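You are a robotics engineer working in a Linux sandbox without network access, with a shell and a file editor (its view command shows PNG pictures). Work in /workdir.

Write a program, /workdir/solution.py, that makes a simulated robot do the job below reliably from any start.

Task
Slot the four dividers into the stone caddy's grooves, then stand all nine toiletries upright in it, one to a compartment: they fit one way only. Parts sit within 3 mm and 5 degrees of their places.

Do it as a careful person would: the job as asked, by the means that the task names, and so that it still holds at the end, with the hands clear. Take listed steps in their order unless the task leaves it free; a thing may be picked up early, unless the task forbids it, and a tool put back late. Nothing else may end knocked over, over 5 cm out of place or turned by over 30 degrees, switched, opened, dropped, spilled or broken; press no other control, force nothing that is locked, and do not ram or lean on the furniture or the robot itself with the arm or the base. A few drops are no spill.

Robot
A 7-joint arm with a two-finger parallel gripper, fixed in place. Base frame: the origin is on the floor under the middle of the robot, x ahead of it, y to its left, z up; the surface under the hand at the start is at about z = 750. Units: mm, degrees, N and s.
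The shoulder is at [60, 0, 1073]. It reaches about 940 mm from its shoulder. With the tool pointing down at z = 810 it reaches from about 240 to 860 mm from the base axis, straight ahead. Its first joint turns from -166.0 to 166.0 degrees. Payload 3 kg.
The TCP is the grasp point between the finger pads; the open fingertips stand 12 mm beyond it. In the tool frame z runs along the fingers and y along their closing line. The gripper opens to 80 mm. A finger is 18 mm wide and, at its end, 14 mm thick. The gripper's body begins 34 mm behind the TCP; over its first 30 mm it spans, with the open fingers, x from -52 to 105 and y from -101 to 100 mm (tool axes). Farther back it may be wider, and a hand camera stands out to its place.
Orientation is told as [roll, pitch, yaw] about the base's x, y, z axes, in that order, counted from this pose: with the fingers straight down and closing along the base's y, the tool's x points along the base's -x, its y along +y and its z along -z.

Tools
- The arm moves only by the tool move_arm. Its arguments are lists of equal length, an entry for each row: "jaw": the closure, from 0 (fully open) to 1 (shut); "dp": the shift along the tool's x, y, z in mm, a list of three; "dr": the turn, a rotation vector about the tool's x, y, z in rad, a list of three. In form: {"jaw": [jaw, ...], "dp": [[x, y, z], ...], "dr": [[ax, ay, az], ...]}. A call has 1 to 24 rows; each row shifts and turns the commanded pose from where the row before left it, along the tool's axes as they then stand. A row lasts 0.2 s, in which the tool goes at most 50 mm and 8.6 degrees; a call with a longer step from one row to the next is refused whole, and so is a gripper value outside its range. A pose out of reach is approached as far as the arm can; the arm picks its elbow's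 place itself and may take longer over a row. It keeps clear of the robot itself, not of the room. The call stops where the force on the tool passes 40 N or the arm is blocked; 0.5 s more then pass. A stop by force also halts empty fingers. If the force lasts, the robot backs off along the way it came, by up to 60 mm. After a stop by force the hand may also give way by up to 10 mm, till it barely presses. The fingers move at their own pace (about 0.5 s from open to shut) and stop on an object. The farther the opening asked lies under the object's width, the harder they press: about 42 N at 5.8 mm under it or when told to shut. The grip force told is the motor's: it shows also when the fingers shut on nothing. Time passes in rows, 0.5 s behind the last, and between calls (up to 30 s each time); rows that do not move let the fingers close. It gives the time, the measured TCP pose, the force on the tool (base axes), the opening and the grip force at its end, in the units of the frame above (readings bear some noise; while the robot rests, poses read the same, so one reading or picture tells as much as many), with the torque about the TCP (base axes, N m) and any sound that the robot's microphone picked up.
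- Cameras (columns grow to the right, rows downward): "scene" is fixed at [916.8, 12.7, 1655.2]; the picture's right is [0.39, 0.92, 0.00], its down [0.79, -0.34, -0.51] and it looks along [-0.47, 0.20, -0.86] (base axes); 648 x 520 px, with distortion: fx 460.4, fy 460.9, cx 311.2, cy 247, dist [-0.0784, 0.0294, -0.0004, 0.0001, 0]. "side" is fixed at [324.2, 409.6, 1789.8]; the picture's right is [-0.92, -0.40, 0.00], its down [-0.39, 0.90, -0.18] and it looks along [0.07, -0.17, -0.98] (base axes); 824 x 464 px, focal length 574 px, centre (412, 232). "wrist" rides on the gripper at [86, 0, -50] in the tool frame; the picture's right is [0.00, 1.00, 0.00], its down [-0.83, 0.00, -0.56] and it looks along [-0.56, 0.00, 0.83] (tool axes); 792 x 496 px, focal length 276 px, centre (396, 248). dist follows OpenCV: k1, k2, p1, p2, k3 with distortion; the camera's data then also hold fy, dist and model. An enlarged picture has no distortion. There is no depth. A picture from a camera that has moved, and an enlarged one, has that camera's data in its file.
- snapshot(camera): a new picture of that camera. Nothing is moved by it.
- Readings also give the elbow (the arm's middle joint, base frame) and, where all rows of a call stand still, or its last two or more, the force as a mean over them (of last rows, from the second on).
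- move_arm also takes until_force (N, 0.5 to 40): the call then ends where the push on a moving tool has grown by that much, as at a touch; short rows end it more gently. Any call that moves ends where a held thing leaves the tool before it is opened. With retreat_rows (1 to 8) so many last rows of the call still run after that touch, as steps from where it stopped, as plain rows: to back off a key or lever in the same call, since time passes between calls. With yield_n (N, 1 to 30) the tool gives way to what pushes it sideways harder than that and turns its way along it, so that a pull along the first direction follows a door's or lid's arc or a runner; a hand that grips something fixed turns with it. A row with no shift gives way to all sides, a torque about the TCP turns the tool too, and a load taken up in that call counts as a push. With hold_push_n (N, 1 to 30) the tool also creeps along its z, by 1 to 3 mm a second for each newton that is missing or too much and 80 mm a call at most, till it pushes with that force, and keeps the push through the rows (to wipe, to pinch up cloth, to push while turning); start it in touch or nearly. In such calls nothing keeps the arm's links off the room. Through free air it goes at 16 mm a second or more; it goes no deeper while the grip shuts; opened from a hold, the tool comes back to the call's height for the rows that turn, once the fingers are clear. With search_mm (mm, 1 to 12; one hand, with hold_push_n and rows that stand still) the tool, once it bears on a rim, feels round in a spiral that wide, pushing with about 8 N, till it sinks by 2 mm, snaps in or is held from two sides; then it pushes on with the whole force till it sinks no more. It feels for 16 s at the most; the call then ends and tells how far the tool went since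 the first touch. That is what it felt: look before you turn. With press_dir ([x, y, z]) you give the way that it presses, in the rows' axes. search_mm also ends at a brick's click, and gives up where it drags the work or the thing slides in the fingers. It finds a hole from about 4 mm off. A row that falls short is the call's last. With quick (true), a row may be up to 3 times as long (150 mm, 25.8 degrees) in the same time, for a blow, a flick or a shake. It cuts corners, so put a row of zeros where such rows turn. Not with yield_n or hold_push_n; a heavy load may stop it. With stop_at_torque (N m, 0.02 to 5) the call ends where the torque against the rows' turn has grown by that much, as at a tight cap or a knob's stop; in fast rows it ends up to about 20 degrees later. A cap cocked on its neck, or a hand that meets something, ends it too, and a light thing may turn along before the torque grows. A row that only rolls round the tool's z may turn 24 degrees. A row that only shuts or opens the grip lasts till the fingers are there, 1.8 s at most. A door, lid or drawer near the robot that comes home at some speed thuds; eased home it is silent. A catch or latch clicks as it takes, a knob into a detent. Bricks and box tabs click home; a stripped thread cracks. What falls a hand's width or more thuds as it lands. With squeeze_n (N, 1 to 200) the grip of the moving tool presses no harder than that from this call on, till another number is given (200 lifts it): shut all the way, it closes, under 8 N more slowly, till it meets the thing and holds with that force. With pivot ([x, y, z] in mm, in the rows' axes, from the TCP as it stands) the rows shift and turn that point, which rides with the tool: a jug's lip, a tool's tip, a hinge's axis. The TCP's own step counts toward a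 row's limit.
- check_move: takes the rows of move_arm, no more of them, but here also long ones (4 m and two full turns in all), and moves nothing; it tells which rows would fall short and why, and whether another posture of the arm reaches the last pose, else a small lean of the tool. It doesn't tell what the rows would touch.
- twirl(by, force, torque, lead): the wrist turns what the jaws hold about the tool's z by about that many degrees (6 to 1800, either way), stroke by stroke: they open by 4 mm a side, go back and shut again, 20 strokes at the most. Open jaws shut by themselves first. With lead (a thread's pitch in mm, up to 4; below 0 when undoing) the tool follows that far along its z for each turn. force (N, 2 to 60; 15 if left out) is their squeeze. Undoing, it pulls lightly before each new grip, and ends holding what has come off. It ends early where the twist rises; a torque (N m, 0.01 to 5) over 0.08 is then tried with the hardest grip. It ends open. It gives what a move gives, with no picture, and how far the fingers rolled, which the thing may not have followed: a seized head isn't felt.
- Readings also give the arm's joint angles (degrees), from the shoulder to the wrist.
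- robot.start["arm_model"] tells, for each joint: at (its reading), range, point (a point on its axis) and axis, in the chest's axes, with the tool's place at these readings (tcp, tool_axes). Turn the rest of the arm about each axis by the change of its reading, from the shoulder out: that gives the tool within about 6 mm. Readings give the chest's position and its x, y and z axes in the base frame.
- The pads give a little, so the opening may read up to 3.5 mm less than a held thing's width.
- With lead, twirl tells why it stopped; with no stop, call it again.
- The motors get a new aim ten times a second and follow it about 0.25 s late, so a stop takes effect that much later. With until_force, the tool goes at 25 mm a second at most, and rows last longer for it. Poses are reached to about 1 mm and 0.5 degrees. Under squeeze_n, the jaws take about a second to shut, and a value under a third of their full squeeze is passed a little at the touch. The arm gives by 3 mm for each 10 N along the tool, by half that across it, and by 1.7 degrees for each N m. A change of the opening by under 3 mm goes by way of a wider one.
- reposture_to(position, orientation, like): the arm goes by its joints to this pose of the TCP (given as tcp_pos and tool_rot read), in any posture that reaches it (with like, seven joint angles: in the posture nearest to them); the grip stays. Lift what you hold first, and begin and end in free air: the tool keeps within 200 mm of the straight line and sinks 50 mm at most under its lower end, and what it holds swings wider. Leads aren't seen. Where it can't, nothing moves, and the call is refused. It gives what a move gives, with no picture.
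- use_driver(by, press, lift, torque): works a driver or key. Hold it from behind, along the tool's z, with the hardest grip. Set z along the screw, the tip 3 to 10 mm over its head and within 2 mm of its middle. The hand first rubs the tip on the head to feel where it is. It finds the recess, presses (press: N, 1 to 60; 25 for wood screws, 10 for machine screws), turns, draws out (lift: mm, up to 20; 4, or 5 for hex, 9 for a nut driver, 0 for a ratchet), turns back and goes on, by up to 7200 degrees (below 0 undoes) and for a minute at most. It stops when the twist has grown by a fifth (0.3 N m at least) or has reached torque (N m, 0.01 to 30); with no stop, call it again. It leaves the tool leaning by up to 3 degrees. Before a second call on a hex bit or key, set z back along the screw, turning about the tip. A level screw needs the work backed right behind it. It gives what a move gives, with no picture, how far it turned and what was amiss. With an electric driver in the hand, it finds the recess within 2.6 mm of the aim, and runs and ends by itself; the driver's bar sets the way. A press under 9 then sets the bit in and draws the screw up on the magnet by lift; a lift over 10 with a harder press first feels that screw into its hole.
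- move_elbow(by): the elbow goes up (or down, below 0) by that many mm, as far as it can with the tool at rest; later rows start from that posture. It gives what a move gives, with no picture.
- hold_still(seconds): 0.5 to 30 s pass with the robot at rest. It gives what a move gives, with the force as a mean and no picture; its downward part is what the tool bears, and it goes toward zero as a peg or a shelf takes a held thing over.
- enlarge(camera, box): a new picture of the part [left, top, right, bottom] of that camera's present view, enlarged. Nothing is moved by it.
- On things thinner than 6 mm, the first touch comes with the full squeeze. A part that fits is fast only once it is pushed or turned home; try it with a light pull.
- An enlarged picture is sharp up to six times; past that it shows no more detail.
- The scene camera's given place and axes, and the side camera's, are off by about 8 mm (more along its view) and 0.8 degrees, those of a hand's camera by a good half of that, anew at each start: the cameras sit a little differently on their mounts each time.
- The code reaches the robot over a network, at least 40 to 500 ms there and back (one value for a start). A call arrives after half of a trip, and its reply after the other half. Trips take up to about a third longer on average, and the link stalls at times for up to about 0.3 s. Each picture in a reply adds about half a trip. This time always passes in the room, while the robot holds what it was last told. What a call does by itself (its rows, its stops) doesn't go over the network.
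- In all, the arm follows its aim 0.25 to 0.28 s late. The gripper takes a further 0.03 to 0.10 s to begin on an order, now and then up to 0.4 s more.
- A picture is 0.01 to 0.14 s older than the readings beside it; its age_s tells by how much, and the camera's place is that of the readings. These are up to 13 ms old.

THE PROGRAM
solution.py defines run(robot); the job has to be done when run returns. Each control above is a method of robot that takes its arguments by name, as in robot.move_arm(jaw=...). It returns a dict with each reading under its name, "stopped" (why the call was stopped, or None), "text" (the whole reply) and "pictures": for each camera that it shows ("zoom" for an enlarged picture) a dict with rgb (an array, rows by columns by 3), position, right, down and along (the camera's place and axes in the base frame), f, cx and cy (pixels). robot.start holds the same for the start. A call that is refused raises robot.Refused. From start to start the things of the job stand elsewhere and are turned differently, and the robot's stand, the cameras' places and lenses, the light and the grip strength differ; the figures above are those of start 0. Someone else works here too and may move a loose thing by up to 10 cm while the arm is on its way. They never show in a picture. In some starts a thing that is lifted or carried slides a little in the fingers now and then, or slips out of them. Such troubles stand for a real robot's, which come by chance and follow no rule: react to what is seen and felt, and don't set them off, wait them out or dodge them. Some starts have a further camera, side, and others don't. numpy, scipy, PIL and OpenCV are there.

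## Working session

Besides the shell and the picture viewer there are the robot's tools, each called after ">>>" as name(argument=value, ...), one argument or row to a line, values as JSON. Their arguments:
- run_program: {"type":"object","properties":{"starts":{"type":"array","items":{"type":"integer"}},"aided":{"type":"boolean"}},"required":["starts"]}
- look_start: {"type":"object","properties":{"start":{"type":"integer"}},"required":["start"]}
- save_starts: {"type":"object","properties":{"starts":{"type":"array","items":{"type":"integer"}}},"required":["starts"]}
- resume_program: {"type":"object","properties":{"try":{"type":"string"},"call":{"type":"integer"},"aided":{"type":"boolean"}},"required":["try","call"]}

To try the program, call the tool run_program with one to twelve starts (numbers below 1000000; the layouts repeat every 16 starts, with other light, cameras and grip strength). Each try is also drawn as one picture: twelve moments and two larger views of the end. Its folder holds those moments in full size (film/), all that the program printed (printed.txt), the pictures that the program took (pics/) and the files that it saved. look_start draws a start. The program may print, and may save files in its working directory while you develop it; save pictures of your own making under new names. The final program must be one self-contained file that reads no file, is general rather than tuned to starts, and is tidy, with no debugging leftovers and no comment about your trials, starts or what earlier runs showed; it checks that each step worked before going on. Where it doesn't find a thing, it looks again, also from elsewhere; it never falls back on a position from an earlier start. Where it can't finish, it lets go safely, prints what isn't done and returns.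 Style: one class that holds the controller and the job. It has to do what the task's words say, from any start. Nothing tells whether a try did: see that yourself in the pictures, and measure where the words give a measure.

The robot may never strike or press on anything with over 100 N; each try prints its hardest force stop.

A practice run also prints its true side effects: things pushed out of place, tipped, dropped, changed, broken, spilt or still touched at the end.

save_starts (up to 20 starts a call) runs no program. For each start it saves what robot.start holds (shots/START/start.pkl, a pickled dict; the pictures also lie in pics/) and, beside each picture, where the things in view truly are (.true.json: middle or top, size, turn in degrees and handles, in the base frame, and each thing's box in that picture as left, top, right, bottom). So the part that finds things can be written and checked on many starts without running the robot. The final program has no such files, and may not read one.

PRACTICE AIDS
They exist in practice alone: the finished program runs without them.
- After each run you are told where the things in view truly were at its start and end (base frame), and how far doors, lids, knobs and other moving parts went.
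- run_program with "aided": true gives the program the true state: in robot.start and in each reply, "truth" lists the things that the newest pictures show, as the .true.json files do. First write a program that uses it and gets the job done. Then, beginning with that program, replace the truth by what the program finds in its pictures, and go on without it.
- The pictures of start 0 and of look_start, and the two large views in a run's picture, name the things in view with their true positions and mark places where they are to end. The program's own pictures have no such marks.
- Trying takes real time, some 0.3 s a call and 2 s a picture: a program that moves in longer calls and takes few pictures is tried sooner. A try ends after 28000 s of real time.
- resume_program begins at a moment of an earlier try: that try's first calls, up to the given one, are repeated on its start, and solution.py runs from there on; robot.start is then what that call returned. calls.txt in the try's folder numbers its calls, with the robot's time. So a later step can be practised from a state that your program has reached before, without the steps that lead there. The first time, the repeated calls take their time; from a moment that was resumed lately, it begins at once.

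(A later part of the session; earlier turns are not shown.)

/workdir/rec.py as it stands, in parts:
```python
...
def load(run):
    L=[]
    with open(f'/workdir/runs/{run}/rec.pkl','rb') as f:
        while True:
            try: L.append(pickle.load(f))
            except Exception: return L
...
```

```bash
cd /workdir && cut -c1-210 runs/008_start2/out.txt | head -120
```

```text
#14 p7 t31 calib 7 0.18 [-1.3 -5.4  6.9] [309.9 695.4 757.9] 0.15
#28 p14 t56 survey F:hair=0.66 F:talc=0.68 F:rose=0.61 F:scen=0.57 F:nail=0.74 F:cott=0.89 F:soap=0.85 F:lip =0.64 F:cold=0.83
      long divider [  99.6 -121.3    0.5] tilt 2.1 yaw 180.0 ERR [-0.1  0.9 -0.6] ttilt 0
      long divider [ -99.9 -164.2   -0.6] tilt 0.4 yaw -0.0 ERR [ 0.4  0.1 -1.7] ttilt 0
      short divider [  99.6 -164.4    0.6] tilt 0.4 yaw 179.9 ERR [-0.   0.4 -0.5] ttilt 180
      short divider [-100.1 -122.3    0.2] tilt 0.8 yaw 0.1 ERR [ 0.   0.1 -0.8] ttilt 180
      cold cream jar [ 253.3 -166.7    0.3] tilt 1.1 yaw 0.7 ERR [ 0.3  1.1 -0.8] ttilt 0
      lip balm [-209.8 -113.2   -0.2] tilt 0.7 yaw 4.7 ERR [-0.2 -0.2 -1.3] ttilt 0
      soap carton [133.7 -45.    0.6] tilt 0.2 yaw 32.2 ERR [-0.3  0.9 -0.5] ttilt 0
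      cotton bud box [242.1  20.3   0. ] tilt 0.3 yaw 21.0 ERR [-0.3  1.4 -1. ] ttilt 0
      nail polish [222.8 -82.    0.3] tilt 1.4 yaw 51.5 ERR [ 0.2  1.3 -0.8] ttilt 0
      scent bottle [-236.   -14.9   -0.3] tilt 0.9 yaw 129.3 ERR [-0.5 -0.3 -1.4] ttilt 0
      rose water bottle [-108.4  128.4   -8.9] tilt 0.4 yaw 163.6 ERR [-1.1  0.2 -1. ] ttilt 0
      talc tin [-159.5    5.1    0.7] tilt 0.2 yaw 131.8 ERR [-0.6 -0.1 -0.4] ttilt 0
      hair oil bottle [-223.5 -186.2   -0.7] tilt 0.5 yaw 5.7 ERR [ 0.4 -0.4 -1.8] ttilt 0
#28 p14 t56 MOVE long divider to [ 0.  9. 10.] cost 4.0 tilt 10/10 w 4 tcp [28. -0. 26.]
#30 p15 t61   refit long divider 0.71 [  99.7 -122.2    0. ] tilt 0.0 yaw 180.0 ERR [-0.1  0.5 -1.1] ttilt 0
#35 p16 t71   hold 0.80 d [-0.5 -0.1  0.1] [ 0.  -0.1 -0. ] w 3.6  179.9 ERR [0.4 0.  0.5] ttilt 0 
#39 p17 t81   hold 0.85 d [-0.2  0.   0.5] [ 0.  -0.2  0. ] w 3.6  0.4 ERR [-0.4 -0.2 -0.4] ttilt 0 | 0.85 0.85 [0.3 0.1 3. ] [ 0.  -4.2  0.2]
   #44 STOP stopped in row 4: touch F [-0.5, -0.1, 0.2] w 3.7
   #45 STOP stopped in row 4: touch F [-0.9, -2.7, 1.5] w 3.7
   #47 STOP stopped in row 4: touch F [0.2, -0.5, 1.5] w 3.7
   #49 STOP stopped in row 3: touch F [-0.3, -0.7, 0.6] w 3.7
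#49 p18 t93   lower left 20.4 F [ 0.3 -0.4  1.2] T [-0.01, -0.03, -0.01]
#52 p19 t97   hold 0.86 d [ 8.3  0.1 14.9] [ -0.  -14.3   0. ] w 3.7  0.1 ERR [-17.6   0.2  -8.9] ttilt 11 | 0.54 0.86 [ 8.3  0.1 14.9] [ -0.  -14.3   0. ]
Setback: the long divider has shifted too far in the fingers.
   #53 STOP stopped in row 7: touch F [0.2, 0.2, -0.7] w 3.7
#63 p23 t116 survey long=0.70 long=0.50 shor=0.40 shor=0.46 cold=0.81 lip =0.58 soap=0.84 cott=0.89 nail=0.71 scen=0.58 rose=0.62 talc=0.67 hair=0.61
      long divider [-9.7 12.4 18. ] tilt 13.3 yaw -0.7 ERR [-15.3   2.8  -8.5] ttilt 12
      long divider [-100.1 -163.8   -0. ] tilt 0.0 yaw 0.0 ERR [ 0.2  0.4 -1.1] ttilt 0
      short divider [  99.9 -163.7   -0. ] tilt 0.0 yaw 180.0 ERR [ 0.2  1.  -1.1] ttilt 180
      short divider [-100.9 -121.4   -0. ] tilt 0.0 yaw 0.1 ERR [-0.7  0.7 -1.1] ttilt 180
      cold cream jar [ 253.1 -167.     0. ] tilt 0.0 yaw 0.6 ERR [ 0.5  1.1 -1.1] ttilt 0
      lip balm [-210.  -113.2    0. ] tilt 0.0 yaw 4.8 ERR [-0.8 -0.3 -1.1] ttilt 0
      soap carton [133.8 -44.8   0. ] tilt 0.0 yaw 32.3 ERR [-0.2  1.  -1.1] ttilt 0
      cotton bud box [241.8  20.4   0. ] tilt 0.0 yaw 21.5 ERR [-0.3  1.5 -1.1] ttilt 0
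      nail polish [222.  -82.7   0. ] tilt 0.0 yaw 52.5 ERR [ 0.1  1.3 -1.1] ttilt 0
      scent bottle [-235.4  -15.    -0. ] tilt 0.0 yaw 129.4 ERR [-0.4 -0.2 -1.1] ttilt 0
      rose water bottle [-108.6  128.    -9. ] tilt 0.0 yaw 163.3 ERR [-1.1  0.2 -1.1] ttilt 0
      talc tin [-159.5    5.1    0. ] tilt 0.0 yaw 131.8 ERR [-0.6  0.1 -1.1] ttilt 0
      hair oil bottle [-224.1 -185.4   -0. ] tilt 0.0 yaw 5.9 ERR [ 0.3  0.5 -1.1] ttilt 0
#63 p23 t116 MOVE long divider to [ 0.  9. 10.] cost 1.7 tilt 10/3 w 4 tcp [-7.  0. 26.]
#65 p24 t121   refit long divider 0.93 [ 2.6  9.8 18. ] tilt 13.2 yaw 0.3 ERR [-2.9  0.1 -8.5] ttilt 12
#65 p24 t121   refit long divider 0.39 [ -99.3 -160.1   -0. ] tilt 0.0 yaw -0.0 ERR [ 1.   4.1 -1.1] ttilt 0
#65 p24 t121 MOVE long divider to [ 0.  9. 10.] cost 1.7 tilt 10/3 w 4 tcp [-7. -0. 26.]
#67 p25 t124   refit long divider 0.91 [-3.   9.9 18. ] tilt 13.0 yaw 0.3 ERR [-8.5  0.2 -8.5] ttilt 12
#67 p25 t124   refit long divider 0.17 [ -99.2 -162.6    0. ] tilt 0.0 yaw 2.8 ERR [ 1.1  1.6 -1.1] ttilt 0
#75 p29 t140 survey long=0.69 shor=0.37 shor=0.40 cold=0.78 lip =0.63 soap=0.85 cott=0.88 nail=0.74 scen=0.56 rose=0.60 talc=0.67 hair=0.66
      long divider [-9.5 12.4 18.5] tilt 12.8 yaw -0.5 ERR [-15.    2.9  -8. ] ttilt 12
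      long divider [-100.1 -164.2   -0.5] tilt 0.5 yaw -0.0 ERR [ 0.2  0.1 -1.6] ttilt 0
      short divider [  99.8 -163.7   -0. ] tilt 0.0 yaw 180.0 ERR [ 0.2  1.  -1.1] ttilt 180
      short divider [-101.1 -121.3   -0. ] tilt 0.0 yaw 0.1 ERR [-0.9  0.9 -1.1] ttilt 180
      cold cream jar [ 253.  -166.9    0. ] tilt 0.0 yaw 0.8 ERR [ 0.4  1.2 -1.1] ttilt 0
      lip balm [-209.8 -113.    -0. ] tilt 0.0 yaw 4.8 ERR [-0.6 -0.1 -1.1] ttilt 0
      soap carton [133.7 -44.5   0. ] tilt 0.0 yaw 32.5 ERR [-0.2  1.2 -1.1] ttilt 0
      cotton bud box [241.8  20.6   0. ] tilt 0.0 yaw 20.8 ERR [-0.3  1.7 -1.1] ttilt 0
      nail polish [222.1 -82.4   0. ] tilt 0.0 yaw 52.4 ERR [ 0.2  1.7 -1.1] ttilt 0
      scent bottle [-235.3  -15.    -0. ] tilt 0.0 yaw 129.4 ERR [-0.4 -0.2 -1.1] ttilt 0
      rose water bottle [-108.8  128.2   -9. ] tilt 0.0 yaw 163.0 ERR [-1.2  0.3 -1.1] ttilt 0
      talc tin [-159.6    5.2    0. ] tilt 0.0 yaw 131.7 ERR [-0.7  0.2 -1.1] ttilt 0
      hair oil bottle [-224.  -185.3   -0. ] tilt 0.0 yaw 6.3 ERR [ 0.4  0.5 -1.1] ttilt 0
#75 p29 t140 MOVE long divider to [ 0.  9. 10.] cost 1.7 tilt 10/3 w 4 tcp [-14.   0.  26.]
#77 p30 t144   refit long divider 0.94 [ 3.3  9.5 18.4] tilt 12.6 yaw 0.2 ERR [-2.1 -0.1 -8. ] ttilt 12
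#77 p30 t144   refit short divider 0.31 [ -98.4 -118.2    0. ] tilt 0.0 yaw -0.0 ERR [ 1.9  4.  -1.1] ttilt 180
#77 p30 t144 MOVE long divider to [ 0.  9. 10.] cost 1.7 tilt 0/13 w 4 tcp [ 7.  0. 26.]
#80 p31 t151   refit long divider 0.91 [ 3.4  9.8 18.3] tilt 12.7 yaw 0.2 ERR [-2.   0.3 -8.1] ttilt 12
#85 p32 t160   hold 0.61 d [ 0.4  0.1 -0.1] [ 0.   0.  -0.1] w 3.5  0.4 ERR [-2.6 -0.  -8.2] ttilt 12 
#88 p33 t165   hold 0.64 d [-4.7 -0.2 -9.1] [-0.  -8.9  0.2] w 3.5  -0.2 ERR [-0.5 -0.1  0.7] ttilt 1 | 0.45 0.64 [-4.7 -0.2 -9.1] [-0.  -8.9  0.2]
#90 p34 t167   hold 0.63 d [ 0.1 -0.1 -0.1] [-0.   0.1  0.4] w 3.5  -0.5 ERR [ 0.1 -0.1  0.1] ttilt 10 | 0.63 0.42 [  7.4   0.2 -20.2] [  0.1 -26.3  -0.3]
   #92 STOP stopped in row 3: touch F [0.4, 0.2, 0.2] w 3.5
#95 p35 t173   hold 0.83 d [ 0.4  0.1 -0.1] [ 0.   0.2 -0.5] w 3.5  0.3 ERR [-0.3  0.3  0.9] ttilt 5 | 0.83 0.45 [ 1.8 -0.1 -0.6] [  0.  -17.1   0.3]
   #100 STOP stopped in row 9: touch F [-0.5, -0.6, 0.4] w 3.5
#102 p36 t182   lower left -1.5 F [-0.3  0.2  1.9] T [-0.02, -0.11, -0.03]
#106 p37 t188   refit long divider 0.95 [-0.1  9.4 10. ] tilt 0.0 yaw 0.1 ERR [-0.2  0.8 -1.1] ttilt 0
#106 p37 t188 MOVE long divider to [  0. -35.  10.] cost 4.9 tilt 1/0 w 4 tcp [28. -0. 26.]
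#108 p38 t191   refit long divider 0.73 [-100.5 -163.8    0. ] tilt 0.0 yaw -0.1 ERR [-0.2  0.4 -1.1] ttilt 0
#108 p38 t191   refit short divider 0.27 [ 100.8 -161.4   -0. ] tilt 0.0 yaw 177.6 ERR [ 1.1  3.3 -1.1] ttilt 180
#113 p39 t201   hold 0.50 d [ 0.1 -0.  -0.3] [-0.   0.2  0. ] w 3.6  0.0 ERR [-0.1 -0.1 -2.2] ttilt 0 
#116 p40 t206   hold 0.83 d [21.7 -0.1  0.6] [-0.   1.5 -0.2] w 3.6  0.3 ERR [-21.4   0.2  -3.4] ttilt 0 | 0.61 0.83 [21.7 -0.1  0.6] [-0.   1.5 -0.2]
#118 p41 t208   hold 0.81 d [ 0.3 -0.  -0.4] [-0.   0.3  0. ] w 3.6  -0.0 ERR [-22.1  -0.2  -3.5] ttilt 1 | 0.81 0.00 [23.2 -0.1 -0.1] [-0.  -1.9 -0. ]
   #123 STOP stopped in row 6: touch F [0.0, 0.0, -0.2] w 3.6
   #125 STOP stopped in row 4: touch F [-0.6, -0.4, 2.0] w 3.6
   #127 STOP stopped in row 3: touch F [-0.6, -0.8, 1.7] w 3.6
#127 p42 t219   lower left 19.8 F [-0.9  0.3  1.3] T [-0.04, -0.05, -0.04]
#130 p43 t223   hold 0.76 d [16.6  0.  13.8] [-0.  -7.3 -0. ] w 3.6  0.2 ERR [-41.2   0.1 -12.8] ttilt 13 | 0.56 0.76 [16.6  0.  13.8] [-0.  -7.3 -0. ]
Setback: the long divider has shifted too far in the fingers.
   #131 STOP stopped in row 7: touch F [-0.2, -0.5, 0.4] w 3.6
#141 p47 t242 survey long=0.72 long=0.56 shor=0.43 shor=0.45 cold=0.79 lip =0.60 soap=0.79 cott=0.89 nail=0.74 scen=0.59 rose=0.63 talc=0.66 hair=0.63
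      long divider [ -5.7 -32.2  16.5] tilt 9.1 yaw 1.9 ERR [-31.1   2.2 -11.8] ttilt 13
      short divider [  99.9 -163.6   -0. ] tilt 0.0 yaw -180.0 ERR [ 0.2  1.1 -1.1] ttilt 180
      short divider [-101.9 -121.2   -0. ] tilt 0.0 yaw 0.1 ERR [-1.7  1.  -1.1] ttilt 180
      cold cream jar [ 253.3 -166.9   -0. ] tilt 0.0 yaw 0.7 ERR [ 0.6  1.2 -1.1] ttilt 0
      lip balm [-209.6 -113.2   -0. ] tilt 0.0 yaw 4.8 ERR [-0.4 -0.3 -1.1] ttilt 0
      soap carton [134.  -44.5   0. ] tilt 0.0 yaw 32.3 ERR [-0.   1.3 -1.1] ttilt 0
      cotton bud box [241.9  20.6  -0. ] tilt 0.0 yaw 21.0 ERR [-0.2  1.7 -1.1] ttilt 0
      nail polish [222.  -82.4   0. ] tilt 0.0 yaw 51.9 ERR [ 0.1  1.6 -1.1] ttilt 0
      scent bottle [-235.4  -14.9   -0. ] tilt 0.0 yaw 129.6 ERR [-0.4 -0.1 -1.1] ttilt 0
      rose water bottle [-108.8  128.3   -9. ] tilt 0.0 yaw 163.4 ERR [-1.2  0.4 -1.1] ttilt 0
      talc tin [-159.6    5.2    0. ] tilt 0.0 yaw 132.1 ERR [-0.7  0.3 -1.1] ttilt 0
      hair oil bottle [-224.1 -185.4   -0. ] tilt 0.0 yaw 6.3 ERR [ 0.3  0.5 -1.1] ttilt 0
#141 p47 t242 MOVE long divider to [  0. -35.  10.] cost 5.0 tilt 0/9 w 4 tcp [14. -0. 26.]
#143 p48 t247   refit long divider 0.67 [-10.4 -34.1  16.6] tilt 9.1 yaw 0.2 ERR [-35.8   0.2 -11.7] ttilt 13
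#143 p48 t247 MOVE long divider to [  0. -35.  10.] cost 5.0 tilt 0/9 w 4 tcp [14. -0. 26.]
#145 p49 t250   refit long divider 0.73 [ -0.9 -34.1  16.7] tilt 9.3 yaw 0.1 ERR [-26.4   0.3 -11.6] ttilt 13
#145 p49 t250 MOVE long divider to [  0. -35.  10.] cost 4.7 tilt 0/9 w 4 tcp [ 7. -0. 26.]
#147 p50 t252   refit long divider 0.74 [  7.3 -34.2  16.6] tilt 9.3 yaw 0.1 ERR [-18.1   0.2 -11.7] ttilt 13
#147 p50 t252 MOVE long divider to [  0. -35.  10.] cost 4.5 tilt 10/1 w 4 tcp [14.  0. 26.]
#150 p51 t256   refit long divider 0.76 [ -7.7 -34.4  16. ] tilt 8.8 yaw 0.2 ERR [-33.   -0.1 -12.2] ttilt 13
#150 p51 t256   refit short divider 0.35 [ 103.7 -167.8    0. ] tilt 0.0 yaw -179.4 ERR [ 4.  -3.1 -1.1] ttilt 180
#150 p51 t256 MOVE long divider to [  0. -35.  10.] cost 4.9 tilt 0/9 w 4 tcp [14. -0. 26.]
#152 p52 t259   refit long divider 0.72 [  0.4 -34.3  15.9] tilt 8.7 yaw 0.1 ERR [-24.9   0.1 -12.4] ttilt 13
#152 p52 t259 MOVE long divider to [  0. -35.  10.] cost 4.7 tilt 0/9 w 4 tcp [ 7. -0. 26.]
#154 p53 t262   refit long divider 0.71 [ 12.3 -33.9  16. ] tilt 8.8 yaw 0.2 ERR [-13.    0.5 -12.3] ttilt 13
#154 p53 t262 MOVE long divider to [  0. -35.  10.] cost 4.4 tilt 10/1 w 4 tcp [ 7. -0. 26.]
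#156 p54 t264   refit long divider 0.80 [ 25.3 -34.   16.5] tilt 8.8 yaw 0.2 ERR [ -0.    0.5 -11.8] ttilt 13
#156 p54 t264   refit short divider 0.34 [ 103.8 -167.7    0. ] tilt 0.0 yaw -179.4 ERR [ 4.1 -2.9 -1.1] ttilt 180
#156 p54 t264 MOVE long divider to [  0. -35.  10.] cost 4.4 tilt 10/1 w 4 tcp [ 7. -0. 26.]
#158 p55 t267   refit long divider 0.82 [ 13.1 -34.2  16.8] tilt 8.8 yaw 0.2 ERR [-12.2   0.2 -11.5] ttilt 13
#158 p55 t267   refit short divider 0.39 [ 103.3 -167.5    0. ] tilt 0.0 yaw -179.3 ERR [ 3.7 -2.8 -1.1] ttilt 180
#158 p55 t267 MOVE long divider to [  0. -35.  10.] cost 4.4 tilt 10/1 w 4 tcp [ 7.  0. 26.]
```

```bash
cd /workdir && cat rec.py t_hold.py; ls runs/008_start2 runs/008_start2/pics | head -30; cat runs/008_start7/out.txt | cut -c1-200
```

```text
import pickle,numpy as np,cv2,mont,sys
from solution import *
def load(run):
    L=[]
    with open(f'/workdir/runs/{run}/rec.pkl','rb') as f:
        while True:
            try: L.append(pickle.load(f))
            except Exception: return L
def read(o):
    p=shift(o['tcp_pos']); p[:3,:3]=Rotation.from_euler('xyz',o['tool_rot'],degrees=True).as_matrix(); return p@DOWN
def pic(L,n): return list(unpack(L[n][2])['pictures'].values())[0]
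def draw(j,view,th,pose,col=(0,255,0),im=None):
    im=view.rgb.astype(np.uint8).copy() if im is None else im
    if im.mean()<70: im[:]=(255*(im/255.)**0.7).astype(np.uint8)
    for part,pts,nr in visible_outlines(view,th,pose,1.5,j.screens(view,th)):
        for p in project(view,pts): cv2.circle(im,(int(p[0]*8),int(p[1]*8)),6,col,-1,cv2.LINE_AA,3)
    return im
from rec import *
import io,contextlib,copy
class D(Dev):
    def measure_hold(s):
        s.log.append((s.robot.n+1,copy.deepcopy(s.things),s.things.index(s.held) if 0 else [t is s.held for t in s.things].index(True),s.hold.copy(),s.width)); return super().measure_hold()
p=Proxy(None,'runs/007_start0/rec.pkl',330); j=D(p); j.log=[]
with contextlib.redirect_stdout(io.StringIO()):
    try: j.run()
    except BaseException as e: err=e
print(err); pickle.dump((j.log,j.mount,j.stone,j.caddy),open('/tmp/hold.pkl','wb'))
L=load('007_start0'); ims=[]
for n,things,i,hold,w in j.log:
    if n in (151,223,254,274,298,320):
        j.things=things; v=make_view(pic(L,n)); tool=v.told@inv(WRIST_CAMERA); v.hand=[(tool,q) for q in fingers(w)+PALM[:1]]; j.calibrated(v)
        th=things[i]; t=[t for t in L[n][2]['truth'] if t['name']==th.name][0]
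        pose=placed(tool@hold,(0,0,th.height/2),np.array(t['centre'])+(-0.4,0.3,-0.9))
        ims.append(draw(j,v,th,pose)[:,230:560])
mont.mont(ims,6,'hold',1)
runs/008_start2:
calls.txt
film
film.png
out.txt
pics
printed.txt
rec.pkl
solution.py

runs/008_start2/pics:
000_scene.json
000_scene.png
000_side.json
000_side.png
000_wrist.json
000_wrist.png
003_wrist.json
003_wrist.png
005_zoom.json
005_zoom.png
008_zoom.json
008_zoom.png
010_zoom.json
010_zoom.png
013_zoom.json
013_zoom.png
015_zoom.json
015_zoom.png
018_zoom.json
#14 p7 t34 calib 6 0.78 [-3.1 -1.2  6.3] [640.  349.5 758.4] -44.55
#33 p16 t103 calib 5 1.10 [-1.8  0.5  4.1] [640.7 349.8 762.5] -45.16
Not done: the caddy wasn't found.
calls 39 pics 18 sim 149.8 real 131 cpu 65
```

```bash
cd /workdir && cut -c1-190 runs/008_start2/out.txt | sed -n '120,400p' | grep -v "^      " | grep -v "refit .* divider 0\.[0-4]" | head -120
```

```text
#158 p55 t267 MOVE long divider to [  0. -35.  10.] cost 4.4 tilt 10/1 w 4 tcp [ 7.  0. 26.]
#160 p56 t269   refit long divider 0.76 [  0.3 -34.   16.7] tilt 8.8 yaw 0.2 ERR [-25.1   0.4 -11.5] ttilt 13
#160 p56 t269 MOVE long divider to [  0. -35.  10.] cost 4.7 tilt 0/9 w 4 tcp [ 7. -0. 26.]
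#162 p57 t272   refit long divider 0.69 [ 10.4 -34.2  16.8] tilt 9.0 yaw 0.2 ERR [-15.    0.2 -11.5] ttilt 13
#162 p57 t272 MOVE long divider to [  0. -35.  10.] cost 4.4 tilt 10/1 w 4 tcp [ 7.  0. 26.]
#164 p58 t274   refit long divider 0.78 [  0.2 -34.3  16.5] tilt 8.9 yaw 0.2 ERR [-25.2   0.1 -11.8] ttilt 13
#164 p58 t274 MOVE long divider to [  0. -35.  10.] cost 4.7 tilt 0/9 w 4 tcp [ 7. -0. 26.]
#166 p59 t277   refit long divider 0.71 [ 10.9 -34.1  16.6] tilt 9.0 yaw 0.2 ERR [-14.4   0.3 -11.7] ttilt 13
#166 p59 t277 MOVE long divider to [  0. -35.  10.] cost 4.4 tilt 10/1 w 4 tcp [ 7.  0. 26.]
#168 p60 t279   refit long divider 0.75 [ -0.4 -34.1  16.7] tilt 9.3 yaw 0.2 ERR [-25.9   0.2 -11.6] ttilt 13
#174 p63 t290 survey long=0.72 long=0.55 shor=0.41 shor=0.45 cold=0.78 lip =0.64 soap=0.78 cott=0.90 nail=0.72 scen=0.58 rose=0.61 talc=0.69 hair=0.66
#174 p63 t290 MOVE long divider to [  0. -35.  10.] cost 4.9 tilt 10/1 w 4 tcp [21.  0. 26.]
#176 p64 t296   refit long divider 0.76 [-11.6 -34.2  17.6] tilt 9.9 yaw 0.2 ERR [-37.2   0.1 -10.7] ttilt 13
#176 p64 t296 MOVE long divider to [  0. -35.  10.] cost 5.3 tilt 10/0 w 4 tcp [28.  0. 26.]
#178 p65 t298   refit long divider 0.73 [-16.9 -34.3  17.6] tilt 10.1 yaw 0.2 ERR [-42.6   0.  -10.7] ttilt 13
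#178 p65 t298 MOVE long divider to [  0. -35.  10.] cost 5.4 tilt 0/10 w 4 tcp [21.  0. 26.]
#180 p66 t301   refit long divider 0.68 [-10.8 -34.2  17.4] tilt 10.0 yaw 0.2 ERR [-36.5   0.2 -10.9] ttilt 13
#180 p66 t301 MOVE long divider to [  0. -35.  10.] cost 5.3 tilt 10/0 w 4 tcp [28. -0. 26.]
#182 p67 t303   refit long divider 0.79 [-11.9 -34.5  17.6] tilt 10.5 yaw 0.2 ERR [-37.7  -0.1 -10.7] ttilt 13
#187 p68 t313   hold 0.33 d [-0.  -0.   0.1] [ 0.  -0.1 -0. ] w 3.7  0.5 ERR [-36.9   0.2 -10. ] ttilt 14 
#190 p69 t317   hold 0.43 d [-0.  -0.1 -0.1] [-0.  -0.  -0.2] w 3.7  0.3 ERR [-37.6   0.4  -4.1] ttilt 3 | 0.43 0.32 [-29.7  -0.1  -8.5] [ -0.  -23.8   0. ]
   #195 STOP stopped in row 6: touch F [0.0, -0.5, 1.7] w 3.7
   #197 STOP stopped in row 3: touch F [-0.2, -1.7, 0.8] w 3.7
   #199 STOP stopped in row 3: touch F [0.1, -0.6, 2.8] w 3.7
   #201 STOP stopped in row 3: touch F [0.0, -0.4, 1.5] w 3.7
   #203 STOP stopped in row 3: touch F [-0.7, 0.2, 1.3] w 3.7
#203 p70 t334   lower left 23.0 F [ 1.1  0.6 -0.7] T [-0.01, -0.05, -0.06]
#206 p71 t337   hold 0.54 d [-30.5   0.   -1.7] [  0.  -24.3   0.2] w 3.7  0.0 ERR [-14.4   0.1  -7.1] ttilt 24 | 0.25 0.54 [-30.5   0.   -1.7] [  0.  -24.3   0.2]
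#209 p72 t341   hold 0.73 d [-16.1  -0.8  -5.2] [  1.1 -19.4   1.6] w 3.7  -0.7 ERR [-3.6  0.  -4.2] ttilt 1 | 0.54 0.73 [-16.1  -0.8  -5.2] [  1.1 -19.4   1.6]
Setback: the long divider has shifted too far in the fingers.
   #210 STOP stopped in row 13: touch F [0.2, -0.5, 0.8] w 3.8
#220 p76 t362 survey long=0.72 long=0.57 shor=0.41 shor=0.45 cold=0.82 lip =0.62 soap=0.84 cott=0.86 nail=0.77 scen=0.55 rose=0.60 talc=0.68 hair=0.65
#220 p76 t362 MOVE long divider to [  0. -35.  10.] cost 5.1 tilt 10/9 w 4 tcp [-0.  0. 26.]
#222 p77 t367   refit long divider 0.81 [ 20.4 -35.8  26. ] tilt 19.3 yaw 0.1 ERR [-0.5 -0.4 -2. ] ttilt 13
#227 p78 t377   hold 0.34 d [-0.6 -0.1 -0. ] [-0.  0. -0.] w 3.7  0.3 ERR [-1.1  0.3 -1.5] ttilt 13 
#230 p79 t381   hold 0.47 d [ 0.1  0.  -0.2] [-0.   0.1 -0.1] w 3.7  0.0 ERR [-1.3  0.5 -1.1] ttilt 7 | 0.47 0.44 [  0.2   0.2 -24.6] [  0.  -29.   -0.3]
   #235 STOP stopped in row 7: touch F [-0.5, 0.3, 0.3] w 3.7
#237 p80 t391   lower left -1.5 F [-2.4 -1.8  2.3] T [-0.01, -0.22, -0.05]
#241 p81 t397   refit long divider 0.95 [ -0.  -34.6  10. ] tilt 0.0 yaw -0.0 ERR [-1.1  0.8 -1.1] ttilt 0
#241 p81 t397 MOVE short divider to [39.  0. 10.] cost 3.1 tilt 0/0 w 4 tcp [28. -0. 26.]
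#244 p82 t404   refit short divider 0.72 [  99.6 -164.1    0. ] tilt 0.0 yaw 180.0 ERR [-0.1  0.6 -1.1] ttilt 180
#249 p83 t414   hold 0.54 d [ 0.6 -0.1 -0. ] [-0.   0.1  0.1] w 3.6  180.0 ERR [-0.6 -0.  -0.8] ttilt 180 
#252 p84 t421   hold 0.70 d [-0.2 -0.   0.5] [ 0.  -0.3 -0.2] w 3.6  90.2 ERR [-0.3  0.7 -1.2] ttilt 180 | 0.70 0.66 [10.4 -0.   0.4] [-0.  -3.3 -0.1]
   #257 STOP stopped in row 8: touch F [-1.2, 2.1, 0.1] w 3.9
   #259 STOP stopped in row 4: touch F [0.0, -0.2, 1.6] w 3.9
   #261 STOP stopped in row 4: touch F [-1.5, -0.1, 1.0] w 3.9
   #263 STOP stopped in row 4: touch F [0.6, 0.6, 2.1] w 3.9
#263 p85 t435   lower left 10.7 F [0.2 1.4 2.1] T [-0.06, -0.01, 0.04]
#266 p86 t439   hold 0.15 d [0. 0. 0.] [-0.  0. -0.] w 3.9  90.0 ERR [-0.1  2.5 -8. ] ttilt 168 | 0.15 0.25 [ 5.8  0.  -7.1] [-0.  11.8  0. ]
   #271 STOP stopped in row 9: touch F [0.7, -0.1, 1.7] w 3.9
   #273 STOP stopped in row 3: touch F [-0.1, -1.1, 2.9] w 3.9
#273 p87 t447   lower left 10.6 F [-0.1 -1.1  2.4] T [-0.01, -0.02, -0.02]
#276 p88 t451   hold 0.41 d [ 4.4  0.1 -5.2] [-0.  13.6 -0.1] w 3.9  90.4 ERR [ 0.2  0.9 -3.1] ttilt 168 | 0.14 0.41 [ 4.4  0.1 -5.2] [-0.  13.6 -0.1]
#279 p89 t455   hold 0.37 d [-0. -0. -0.] [ 0.  -0.1  0.1] w 3.9  89.4 ERR [-0.4  1.  -3.2] ttilt 179 | 0.37 0.39 [-0.1  0.   0.1] [-0. -0. -0.]
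#284 p90 t461   lower left -1.5 F [0.2 3.2 1.2] T [-0.19, 0.01, -0.01]
#288 p91 t467   refit short divider 0.83 [39.6  0.  10. ] tilt 0.0 yaw 90.2 ERR [ 0.4  0.6 -1.1] ttilt 180
#288 p91 t467 MOVE short divider to [-25.  -0.  10.] cost 13.8 tilt 0/0 w 4 tcp [49.  0. 26.]
#290 p92 t471   refit short divider 0.76 [-100.3 -121.8    0. ] tilt 0.0 yaw 0.0 ERR [-0.1  0.3 -1.1] ttilt 180
#295 p93 t481   hold 0.72 d [-0.4 -0.1  0.2] [ 0.  -0.2 -0.1] w 3.6  -0.1 ERR [-0.5 -0.3 -0.4] ttilt 180 
#298 p94 t488   hold 0.81 d [10.5  0.1  2.5] [-0.  -0.5  0. ] w 3.6  90.0 ERR [  0.3 -11.3  -2.6] ttilt 179 | 0.68 0.81 [10.5  0.1  2.5] [-0.  -0.5  0. ]
Setback: the short divider has shifted too far in the fingers.
   #299 STOP stopped in row 14: touch F [0.8, -0.8, 0.6] w 3.6
#310 p98 t508 survey long=0.70 long=0.60 shor=0.58 shor=0.66 cold=0.80 lip =0.61 soap=0.85 cott=0.88 nail=0.76 scen=0.56 rose=0.58 talc=0.66 hair=0.64
#310 p98 t508 MOVE short divider to [-25.  -0.  10.] cost 13.3 tilt 0/0 w 4 tcp [49.  0. 26.]
#312 p99 t513   refit short divider 0.89 [-24.7  -6.3  10. ] tilt 0.0 yaw 90.1 ERR [ 0.2 -5.9 -1.1] ttilt 180
#317 p100 t523   hold 0.54 d [ 0.  -0.1 -0.3] [-0.   0.1 -0.1] w 3.5  90.3 ERR [ 0.1 -4.4 -2.3] ttilt 180 
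#320 p101 t527   hold 0.69 d [-0.1 -0.   0.3] [ 0.  -0.2 -0. ] w 3.5  90.3 ERR [-0.3 -3.9 -2.1] ttilt 179 | 0.69 0.65 [13.7 -0.   1.3] [-0.   1.9 -0.1]
   #325 STOP stopped in row 5: touch F [-1.0, -0.8, 0.9] w 3.5
   #327 STOP stopped in row 3: touch F [0.5, 0.4, 1.1] w 3.5
#327 p102 t535   lower left 27.6 F [1.1 0.1 2. ] T [0.04, 0.02, 0.0]
#330 p103 t538   hold 0.70 d [-0.1 -0.   0.5] [ 0.  -0.3  0. ] w 3.5  89.8 ERR [ 0.1 -4.6 -2.4] ttilt 178 | 0.70 0.75 [10.2 -0.   1.3] [-0.  -1.3  0.1]
   #335 STOP stopped in row 5: touch F [0.0, 0.0, 1.5] w 3.5
   #337 STOP stopped in row 3: touch F [-0.4, -1.0, 0.1] w 3.5
#337 p104 t546   lower left 27.1 F [ 0.2 -0.2 -0.6] T [0.02, -0.02, 0.02]
#340 p105 t550   hold 0.74 d [-0.1 -0.   0.2] [-0.  -0.2  0. ] w 3.5  90.0 ERR [-0.2 -4.5 -1.5] ttilt 179 | 0.74 0.75 [8.8 0.  1.2] [-0.   0.7  0. ]
   #345 STOP stopped in row 5: touch F [-0.4, -0.7, 1.4] w 3.5
   #347 STOP stopped in row 3: touch F [0.1, -0.2, 1.4] w 3.5
#347 p106 t557   lower left 27.3 F [-0.1 -0.1  1.2] T [0.0, 0.0, -0.02]
#350 p107 t561   hold 0.72 d [-0.   0.   0.3] [ 0.  -0.1 -0. ] w 3.5  90.2 ERR [ 0.3 -3.8 -2.1] ttilt 178 | 0.72 0.67 [ 6.6 -0.  -0.1] [ 0.  -6.2  0.2]
   #355 STOP stopped in row 3: touch F [0.1, -0.9, 1.2] w 3.5
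   #357 STOP stopped in row 4: touch F [-0.3, -0.2, 1.8] w 3.5
#357 p108 t568   lower left 26.8 F [0.  0.1 1.8] T [0.02, 0.01, 0.03]
#360 p109 t572   hold 0.67 d [-0.1 -0.   0.2] [-0.  -0.2 -0. ] w 3.5  90.2 ERR [-0.2 -4.4 -2.6] ttilt 179 | 0.67 0.75 [14.4 -0.   1.1] [ 0.  -2.1  0.1]
   #365 STOP stopped in row 5: touch F [-0.2, 0.3, 0.8] w 3.5
   #367 STOP stopped in row 3: touch F [0.7, -0.5, 1.4] w 3.5
#367 p110 t580   lower left 26.8 F [ 0.5 -0.8  1.4] T [0.04, -0.01, -0.01]
Setback: the short divider doesn't go into its place.
   #368 STOP stopped in row 2: touch F [-0.6, -1.1, 0.5] w 3.5
#379 p114 t597 survey long=0.78 long=0.62 shor=0.54 shor=0.44 cold=0.79 lip =0.58 soap=0.85 cott=0.87 nail=0.73 scen=0.57 rose=0.58 talc=0.67 hair=0.66
#379 p114 t597 MOVE short divider to [-25.  -0.  10.] cost 10.2 tilt 1/2 w 4 tcp [49. -0. 26.]
#381 p115 t602   refit short divider 0.91 [-25.3   5.   35.1] tilt 2.2 yaw 89.9 ERR [-0.2  0.9  3. ] ttilt 172
#386 p116 t610   hold 0.44 d [-0.1 -0.3  0.2] [ 0.  -0.1 -0.4] w 3.7  90.1 ERR [0.2 1.4 2.2] ttilt 172 
#389 p117 t614   hold 0.79 d [11.9  0.1  6.6] [ 0.  -9.4  0.4] w 3.7  89.8 ERR [ -0.4 -13.7  -4.1] ttilt 174 | 0.48 0.79 [11.9  0.1  6.6] [ 0.  -9.4  0.4]
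Setback: the short divider has shifted too far in the fingers.
   #390 STOP stopped in row 7: touch F [-0.1, -0.9, 0.5] w 3.7
#478 p159 t761 survey long=0.69 long=0.60 shor=0.58 shor=0.18 cold=0.76 lip =0.58 soap=0.84 cott=0.89 nail=0.73 scen=0.58 rose=0.62 talc=0.69 hair=0.67 long=0.64 long=0.51 shor=0.55 cold=0.8
#544 p192 t873 survey long=0.70 long=0.56 shor=0.53 cold=0.77 lip =0.61 soap=0.83 cott=0.90 nail=0.71 scen=0.55 rose=0.60 talc=0.69 hair=0.68 long=0.66 long=0.54 shor=0.54 cold=0.81 lip =0.6
#544 p192 t873 MOVE cold cream jar to [ 7. 38. 10.] cost 1.6 tilt 0/0 w 51 tcp [-0. -0. 48.]
#546 p193 t877   refit cold cream jar 0.74 [ 252.7 -167.3   -0. ] tilt 0.0 yaw 0.9 ERR [ 0.   0.8 -1.1] ttilt 0
#551 p194 t886   hold 0.70 d [0.5 0.  0.6] [-0.1  0.2  0.1] w 50.1  1.0 ERR [-0.7  0.1 -0.7] ttilt 0 
   #553 STOP stopped in row 12: the held thing left the tool F [0.1, -0.1, 0.1] w 0.0
Setback: the cold cream jar slipped out of the fingers.
#574 p203 t928 survey long=0.56 long=0.58 shor=0.40 shor=0.68 lip =0.61 soap=0.73 cott=0.87 nail=0.76 scen=0.57 rose=0.61 talc=0.66 hair=0.65 F:cold=0.32 long=0.51 long=0.52 shor=0.43 shor=0
#592 p212 t962 survey long=0.51 long=0.56 shor=0.40 shor=0.69 lip =0.63 soap=0.72 cott=0.88 nail=0.72 scen=0.59 rose=0.60 talc=0.66 hair=0.71 F:cold=0.27 long=0.53 long=0.52 shor=0.42 shor=0
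#610 p221 t995 survey long=0.56 long=0.56 shor=0.39 shor=0.69 lip =0.59 soap=0.73 cott=0.88 nail=0.74 scen=0.58 rose=0.61 talc=0.66 hair=0.65 F:cold=0.29 long=0.54 long=0.52 shor=0.43 shor=0
#610 p221 t995 MOVE lip balm to [ 57. -51.  10.] cost 2.6 tilt 10/10 w 25 tcp [-0.  0. 52.]
#612 p222 t1003   refit lip balm 0.66 [-208.8 -111.9   -0. ] tilt 0.0 yaw 3.1 ERR [ 0.4  1.  -1.1] ttilt 0
#617 p223 t1012   hold 0.53 d [ 0.1  0.8 -0.5] [-0.7  0.8 -0.9] w 24.2  3.8 ERR [ 0.2  0.6 -1.4] ttilt 1 
#620 p224 t1017   hold 0.68 d [ 0.3 -0.2  0.2] [0.2 0.9 0. ] w 24.2  -14.9 ERR [ 1.1  1.2 -1.2] ttilt 1 | 0.68 0.65 [ 0.2 -0.3  0.3] [0.2 1.2 0.4]
   #625 STOP stopped in row 9: touch F [0.2, 0.0, -1.0] w 24.0
#627 p225 t1026   lower left -1.5 F [-0.9  0.7 -0.3] T [0.03, 0.02, 0.03]
#631 p226 t1031   refit lip balm 0.43 [ 58.3 -50.8  10. ] tilt 0.0 yaw -15.2 ERR [ 1.3  1.8 -1.1] ttilt 0
#649 p235 t1063 survey long=0.56 long=0.59 shor=0.47 shor=0.69 lip =0.44 soap=0.74 cott=0.86 nail=0.77 scen=0.57 rose=0.58 talc=0.67 hair=0.67 F:cold=0.27 long=0.53 long=0.52 shor=0.50 shor=
#649 p235 t1063 MOVE soap carton to [57. 38. 10.] cost 1.6 tilt 10/10 w 51 tcp [-0.  0. 58.]
#651 p236 t1071   refit soap carton 0.93 [133.6 -45.    0. ] tilt 0.0 yaw 29.3 ERR [-0.4 -0.2 -1.1] ttilt 0
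#656 p237 t1079   hold 0.64 d [1.5 0.4 0.5] [-0.4  0.5 -0.1] w 50.6  29.5 ERR [0.5 0.8 0.1] ttilt 0 
#659 p238 t1084   hold 0.89 d [-0.8  0.1  1.1] [-0.1 -0.5  0.2] w 50.6  -0.3 ERR [-0.5  0.2 -0.9] ttilt 0 | 0.89 0.88 [-0.8  0.   1.1] [-0.1 -0.5  0.2]
   #661 STOP stopped in row 2: touch F [0.5, 0.8, -0.3] w 50.6
#663 p239 t1089   hold 0.92 d [ 0.   0.1 -0. ] [-0.  -0.  -0.1] w 50.6  0.1 ERR [-0.4  0.1 -1.4] ttilt 0 | 0.92 0.92 [ 0.1  0.1 -0. ] [-0.   0.  -0.1]
   #668 STOP stopped in row 4: touch F [-1.8, 1.5, 0.9] w 50.6
```

```bash
cd /workdir && cat mont.py; sed -n '36,56p' runs/008_start2/calls.txt | cut -c1-260; python - <<'E'
from rec import *
L=load('008_start2')
for n in range(39,54):
    name,k,o=L[n]
    print(n,name,{a:(np.round(np.sum(b,0),2) if a in('dp','dr') else b) for a,b in k.items() if a!='jaw'},len(k.get('dp',[])),o['tcp_pos'],o['tool_rot'],o['force'],o['ft_torque'],o['width'],o['grip_force'], str(o['stopped'])[:60])
print(L[44][2]['text'])
E
```

```text
import cv2,numpy as np
def mont(ims,cols,name,scale=1.0,rgb=True):
    ims=[cv2.resize(np.ascontiguousarray(i),None,fx=scale,fy=scale,interpolation=cv2.INTER_AREA) if scale!=1 else i for i in ims]
    h=max(i.shape[0] for i in ims); w=max(i.shape[1] for i in ims)
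    rows=(len(ims)+cols-1)//cols
    M=np.zeros((rows*h,cols*w,3),np.uint8)
    for k,i in enumerate(ims): M[k//cols*h:k//cols*h+i.shape[0],k%cols*w:k%cols*w+i.shape[1]]=i
    cv2.imwrite('/workdir/v/'+name+'.png',M[:,:,::-1] if rgb else M)
36 74.2 s move_arm
37 79.7 s move_arm
38 80.9 s move_arm
39 81.0 s enlarge
40 82.6 s move_arm
41 84.2 s move_arm
42 84.3 s enlarge
43 85.2 s move_arm
44 86.6 s move_arm
45 88.0 s move_arm
46 89.4 s move_arm
47 90.8 s move_arm
48 92.2 s move_arm
49 93.4 s move_arm
50 95.6 s move_arm
51 97.0 s move_arm
52 97.1 s enlarge
53 99.3 s move_arm
54 100.5 s move_arm
55 103.5 s move_arm
56 104.9 s move_armTraceback (most recent call last):
  File "<stdin>", line 5, in <module>
KeyError: 'tcp_pos'
```

```bash
cd /workdir && cat > show.py <<'E'
from rec import *
def show(run,a,b):
    L=load(run)
    for n in range(a,b):
        name,k,o=L[n]
        if 'tcp_pos' not in o:
            print(n,name,[ (t['name'],t['centre'],t.get('tilt')) for t in o.get('truth',[]) if len(sys.argv)>4 and sys.argv[4] in t['name']]); continue
        print(n,name[:4],'dp',np.round(np.sum(k.get('dp',[[0]*3]),0),1),len(k.get('dp',[])),k.get('until_force',''),o['tcp_pos'],o['tool_rot'],'F',o['force'],'T',o['ft_torque'],o['width'],o['grip_force'], str(o['stopped'])[:18])
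if __name__=='__main__': show(sys.argv[1],int(sys.argv[2]),int(sys.argv[3]))
E
python show.py 008_start2 35 54 "long div"; python - <<'E'
from rec import *
L=load('008_start2')
print(L[44][2]['text'])
print([t for t in L[42][2]['truth'] if 'caddy' in t['name'] or 'long' in t['name']])
E
```

```text
35 enlarge [('long divider', [210.0, 531.0, 774.0], 0), ('long divider', [410.0, 574.0, 774.0], 0)]
36 move dp [ 13.1  -0.2 -70. ] 11  [382.8, 573.2, 855.9] [-0.2, 10.6, 180.0] F [-1.1, -1.3, -0.2] T [0.02, -0.01, 0.0] 3.6 22.6 None
37 move dp [-85.   23.3  -1.8] 24  [337.0, 704.9, 855.0] [-0.2, 10.7, 0.5] F [-0.9, -0.1, 0.1] T [0.01, -0.02, -0.05] 3.6 23.0 None
38 move dp [0. 0. 0.] 3  [337.1, 704.8, 855.1] [-0.2, 10.7, 0.5] F [0.1, -0.4, -0.1] T [-0.01, -0.03, 0.0] 3.6 23.0 None
39 enlarge [('long divider', [210.0, 531.0, 774.0], 0), ('long divider', [310.0, 705.0, 844.0], 0)]
40 move dp [-0.3 -0.6  0. ] 4  [337.3, 703.8, 855.0] [-0.2, 10.6, 0.0] F [0.0, -0.6, -0.1] T [-0.03, 0.01, -0.01] 3.6 22.8 None
41 move dp [-5.  -0.  26.3] 3 6 [336.6, 703.5, 827.7] [-0.2, 10.7, 0.0] F [0.0, 0.2, 0.8] T [-0.04, 0.01, 0.01] 3.6 23.0 None
42 enlarge [('long divider', [210.0, 531.0, 774.0], 0), ('long divider', [310.0, 704.0, 816.0], 0)]
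43 move dp [-0.4  0.8 -0.8] 1 6 [337.5, 704.8, 828.5] [-0.2, 10.6, 0.0] F [-0.6, -0.3, -0.6] T [0.05, 0.0, 0.04] 3.6 23.2 None
44 move dp [-6.5  0.1 34.9] 9 10 [337.2, 704.9, 823.0] [-0.2, 10.7, 0.0] F [-0.5, -0.1, 0.2] T [0.0, -0.02, 0.06] 3.7 22.5 stopped in row 4: 
45 move dp [-5.6  0.1 29.5] 8 10 [337.7, 705.2, 820.7] [-0.3, 10.6, -0.1] F [-0.9, -2.7, 1.5] T [-0.08, -0.06, 0.16] 3.7 23.0 stopped in row 4: 
46 move dp [ 0.  -0.4  0. ] 4  [337.8, 705.2, 820.7] [-0.2, 10.5, -0.1] F [-0.7, -1.0, 2.7] T [0.03, -0.05, 0.16] 3.7 22.9 None
47 move dp [-5.1  0.1 27.2] 7 10 [336.5, 704.7, 814.9] [-0.2, 10.4, 0.0] F [0.2, -0.5, 1.5] T [-0.03, 0.02, 0.03] 3.7 23.1 stopped in row 4: 
48 move dp [-0.1 -0.  -0. ] 4  [337.9, 704.2, 815.4] [0.1, 10.8, -0.3] F [-0.2, 0.2, 0.6] T [-0.01, -0.04, -0.01] 3.7 22.7 None
49 move dp [-3.9  0.1 21.4] 6 10 [338.0, 704.2, 815.0] [0.1, 10.5, -0.2] F [-0.3, -0.7, 0.6] T [-0.01, -0.03, -0.01] 3.7 23.4 stopped in row 3: 
50 move dp [  4.4   0.  -23.6] 8  [338.3, 704.6, 839.3] [-0.1, 11.0, -0.2] F [0.6, 0.5, 0.1] T [0.02, 0.02, -0.02] 3.7 23.0 None
51 move dp [0.6 0.4 0.1] 4  [336.9, 705.3, 840.3] [-0.1, 11.0, 0.3] F [0.0, 0.0, 0.3] T [-0.01, 0.02, 0.01] 3.7 23.6 None
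52 enlarge [('long divider', [210.0, 531.0, 774.0], 0), ('long divider', [312.0, 705.0, 824.0], 11)]
53 move dp [-7.  0. 36.] 8 5 [337.5, 705.0, 815.1] [-0.1, 10.9, 0.3] F [0.2, 0.2, -0.7] T [-0.02, -0.05, 0.04] 3.7 23.7 stopped in row 7: 
time: 86.6
tcp_pos: [337.2, 704.9, 823.0]
tool_rot: [-0.2, 10.7, 0.0]
force: [-0.5, -0.1, 0.2]
ft_torque: [0.0, -0.02, 0.06]
width: 3.7
grip_force: 22.5
joint angles: [65.6, 59.5, 1.4, 61.6, 9.5, 63.7, 61.7]
elbow: [187.4, 286.4, 1160.5]
joints allow a turn about the tool's z of: [60.0, -290.0]
chest position: [-0.0, -0.2, 1072.8]
chest axes: [[1.0, 0.0, 0.0], [0.0, 1.0, 0.0001], [0.0, -0.0001, 1.0]]
stopped in row 4: the force on the tool changed by as much as was asked; the commanded pose now lies on the row's line, as far along as the tool got
[{'name': 'long divider', 'centre': [210.0, 531.0, 774.0], 'size': [155.0, 4.0, 30.0], 'yaw': 0.0, 'tilt': 0, 'foot_top_z': [759.0, 789.0]}, {'name': 'long divider', 'centre': [310.0, 704.0, 816.0], 'size': [155.0, 4.0, 30.0], 'yaw': 0.0, 'tilt': 0, 'foot_top_z': [801.0, 832.0]}, {'name': 'stone caddy', 'centre': [310.0, 695.0, 779.0], 'size': [170.0, 154.0, 40.0], 'yaw': 0.0, 'tilt': 0, 'foot_top_z': [759.0, 799.0]}]
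```

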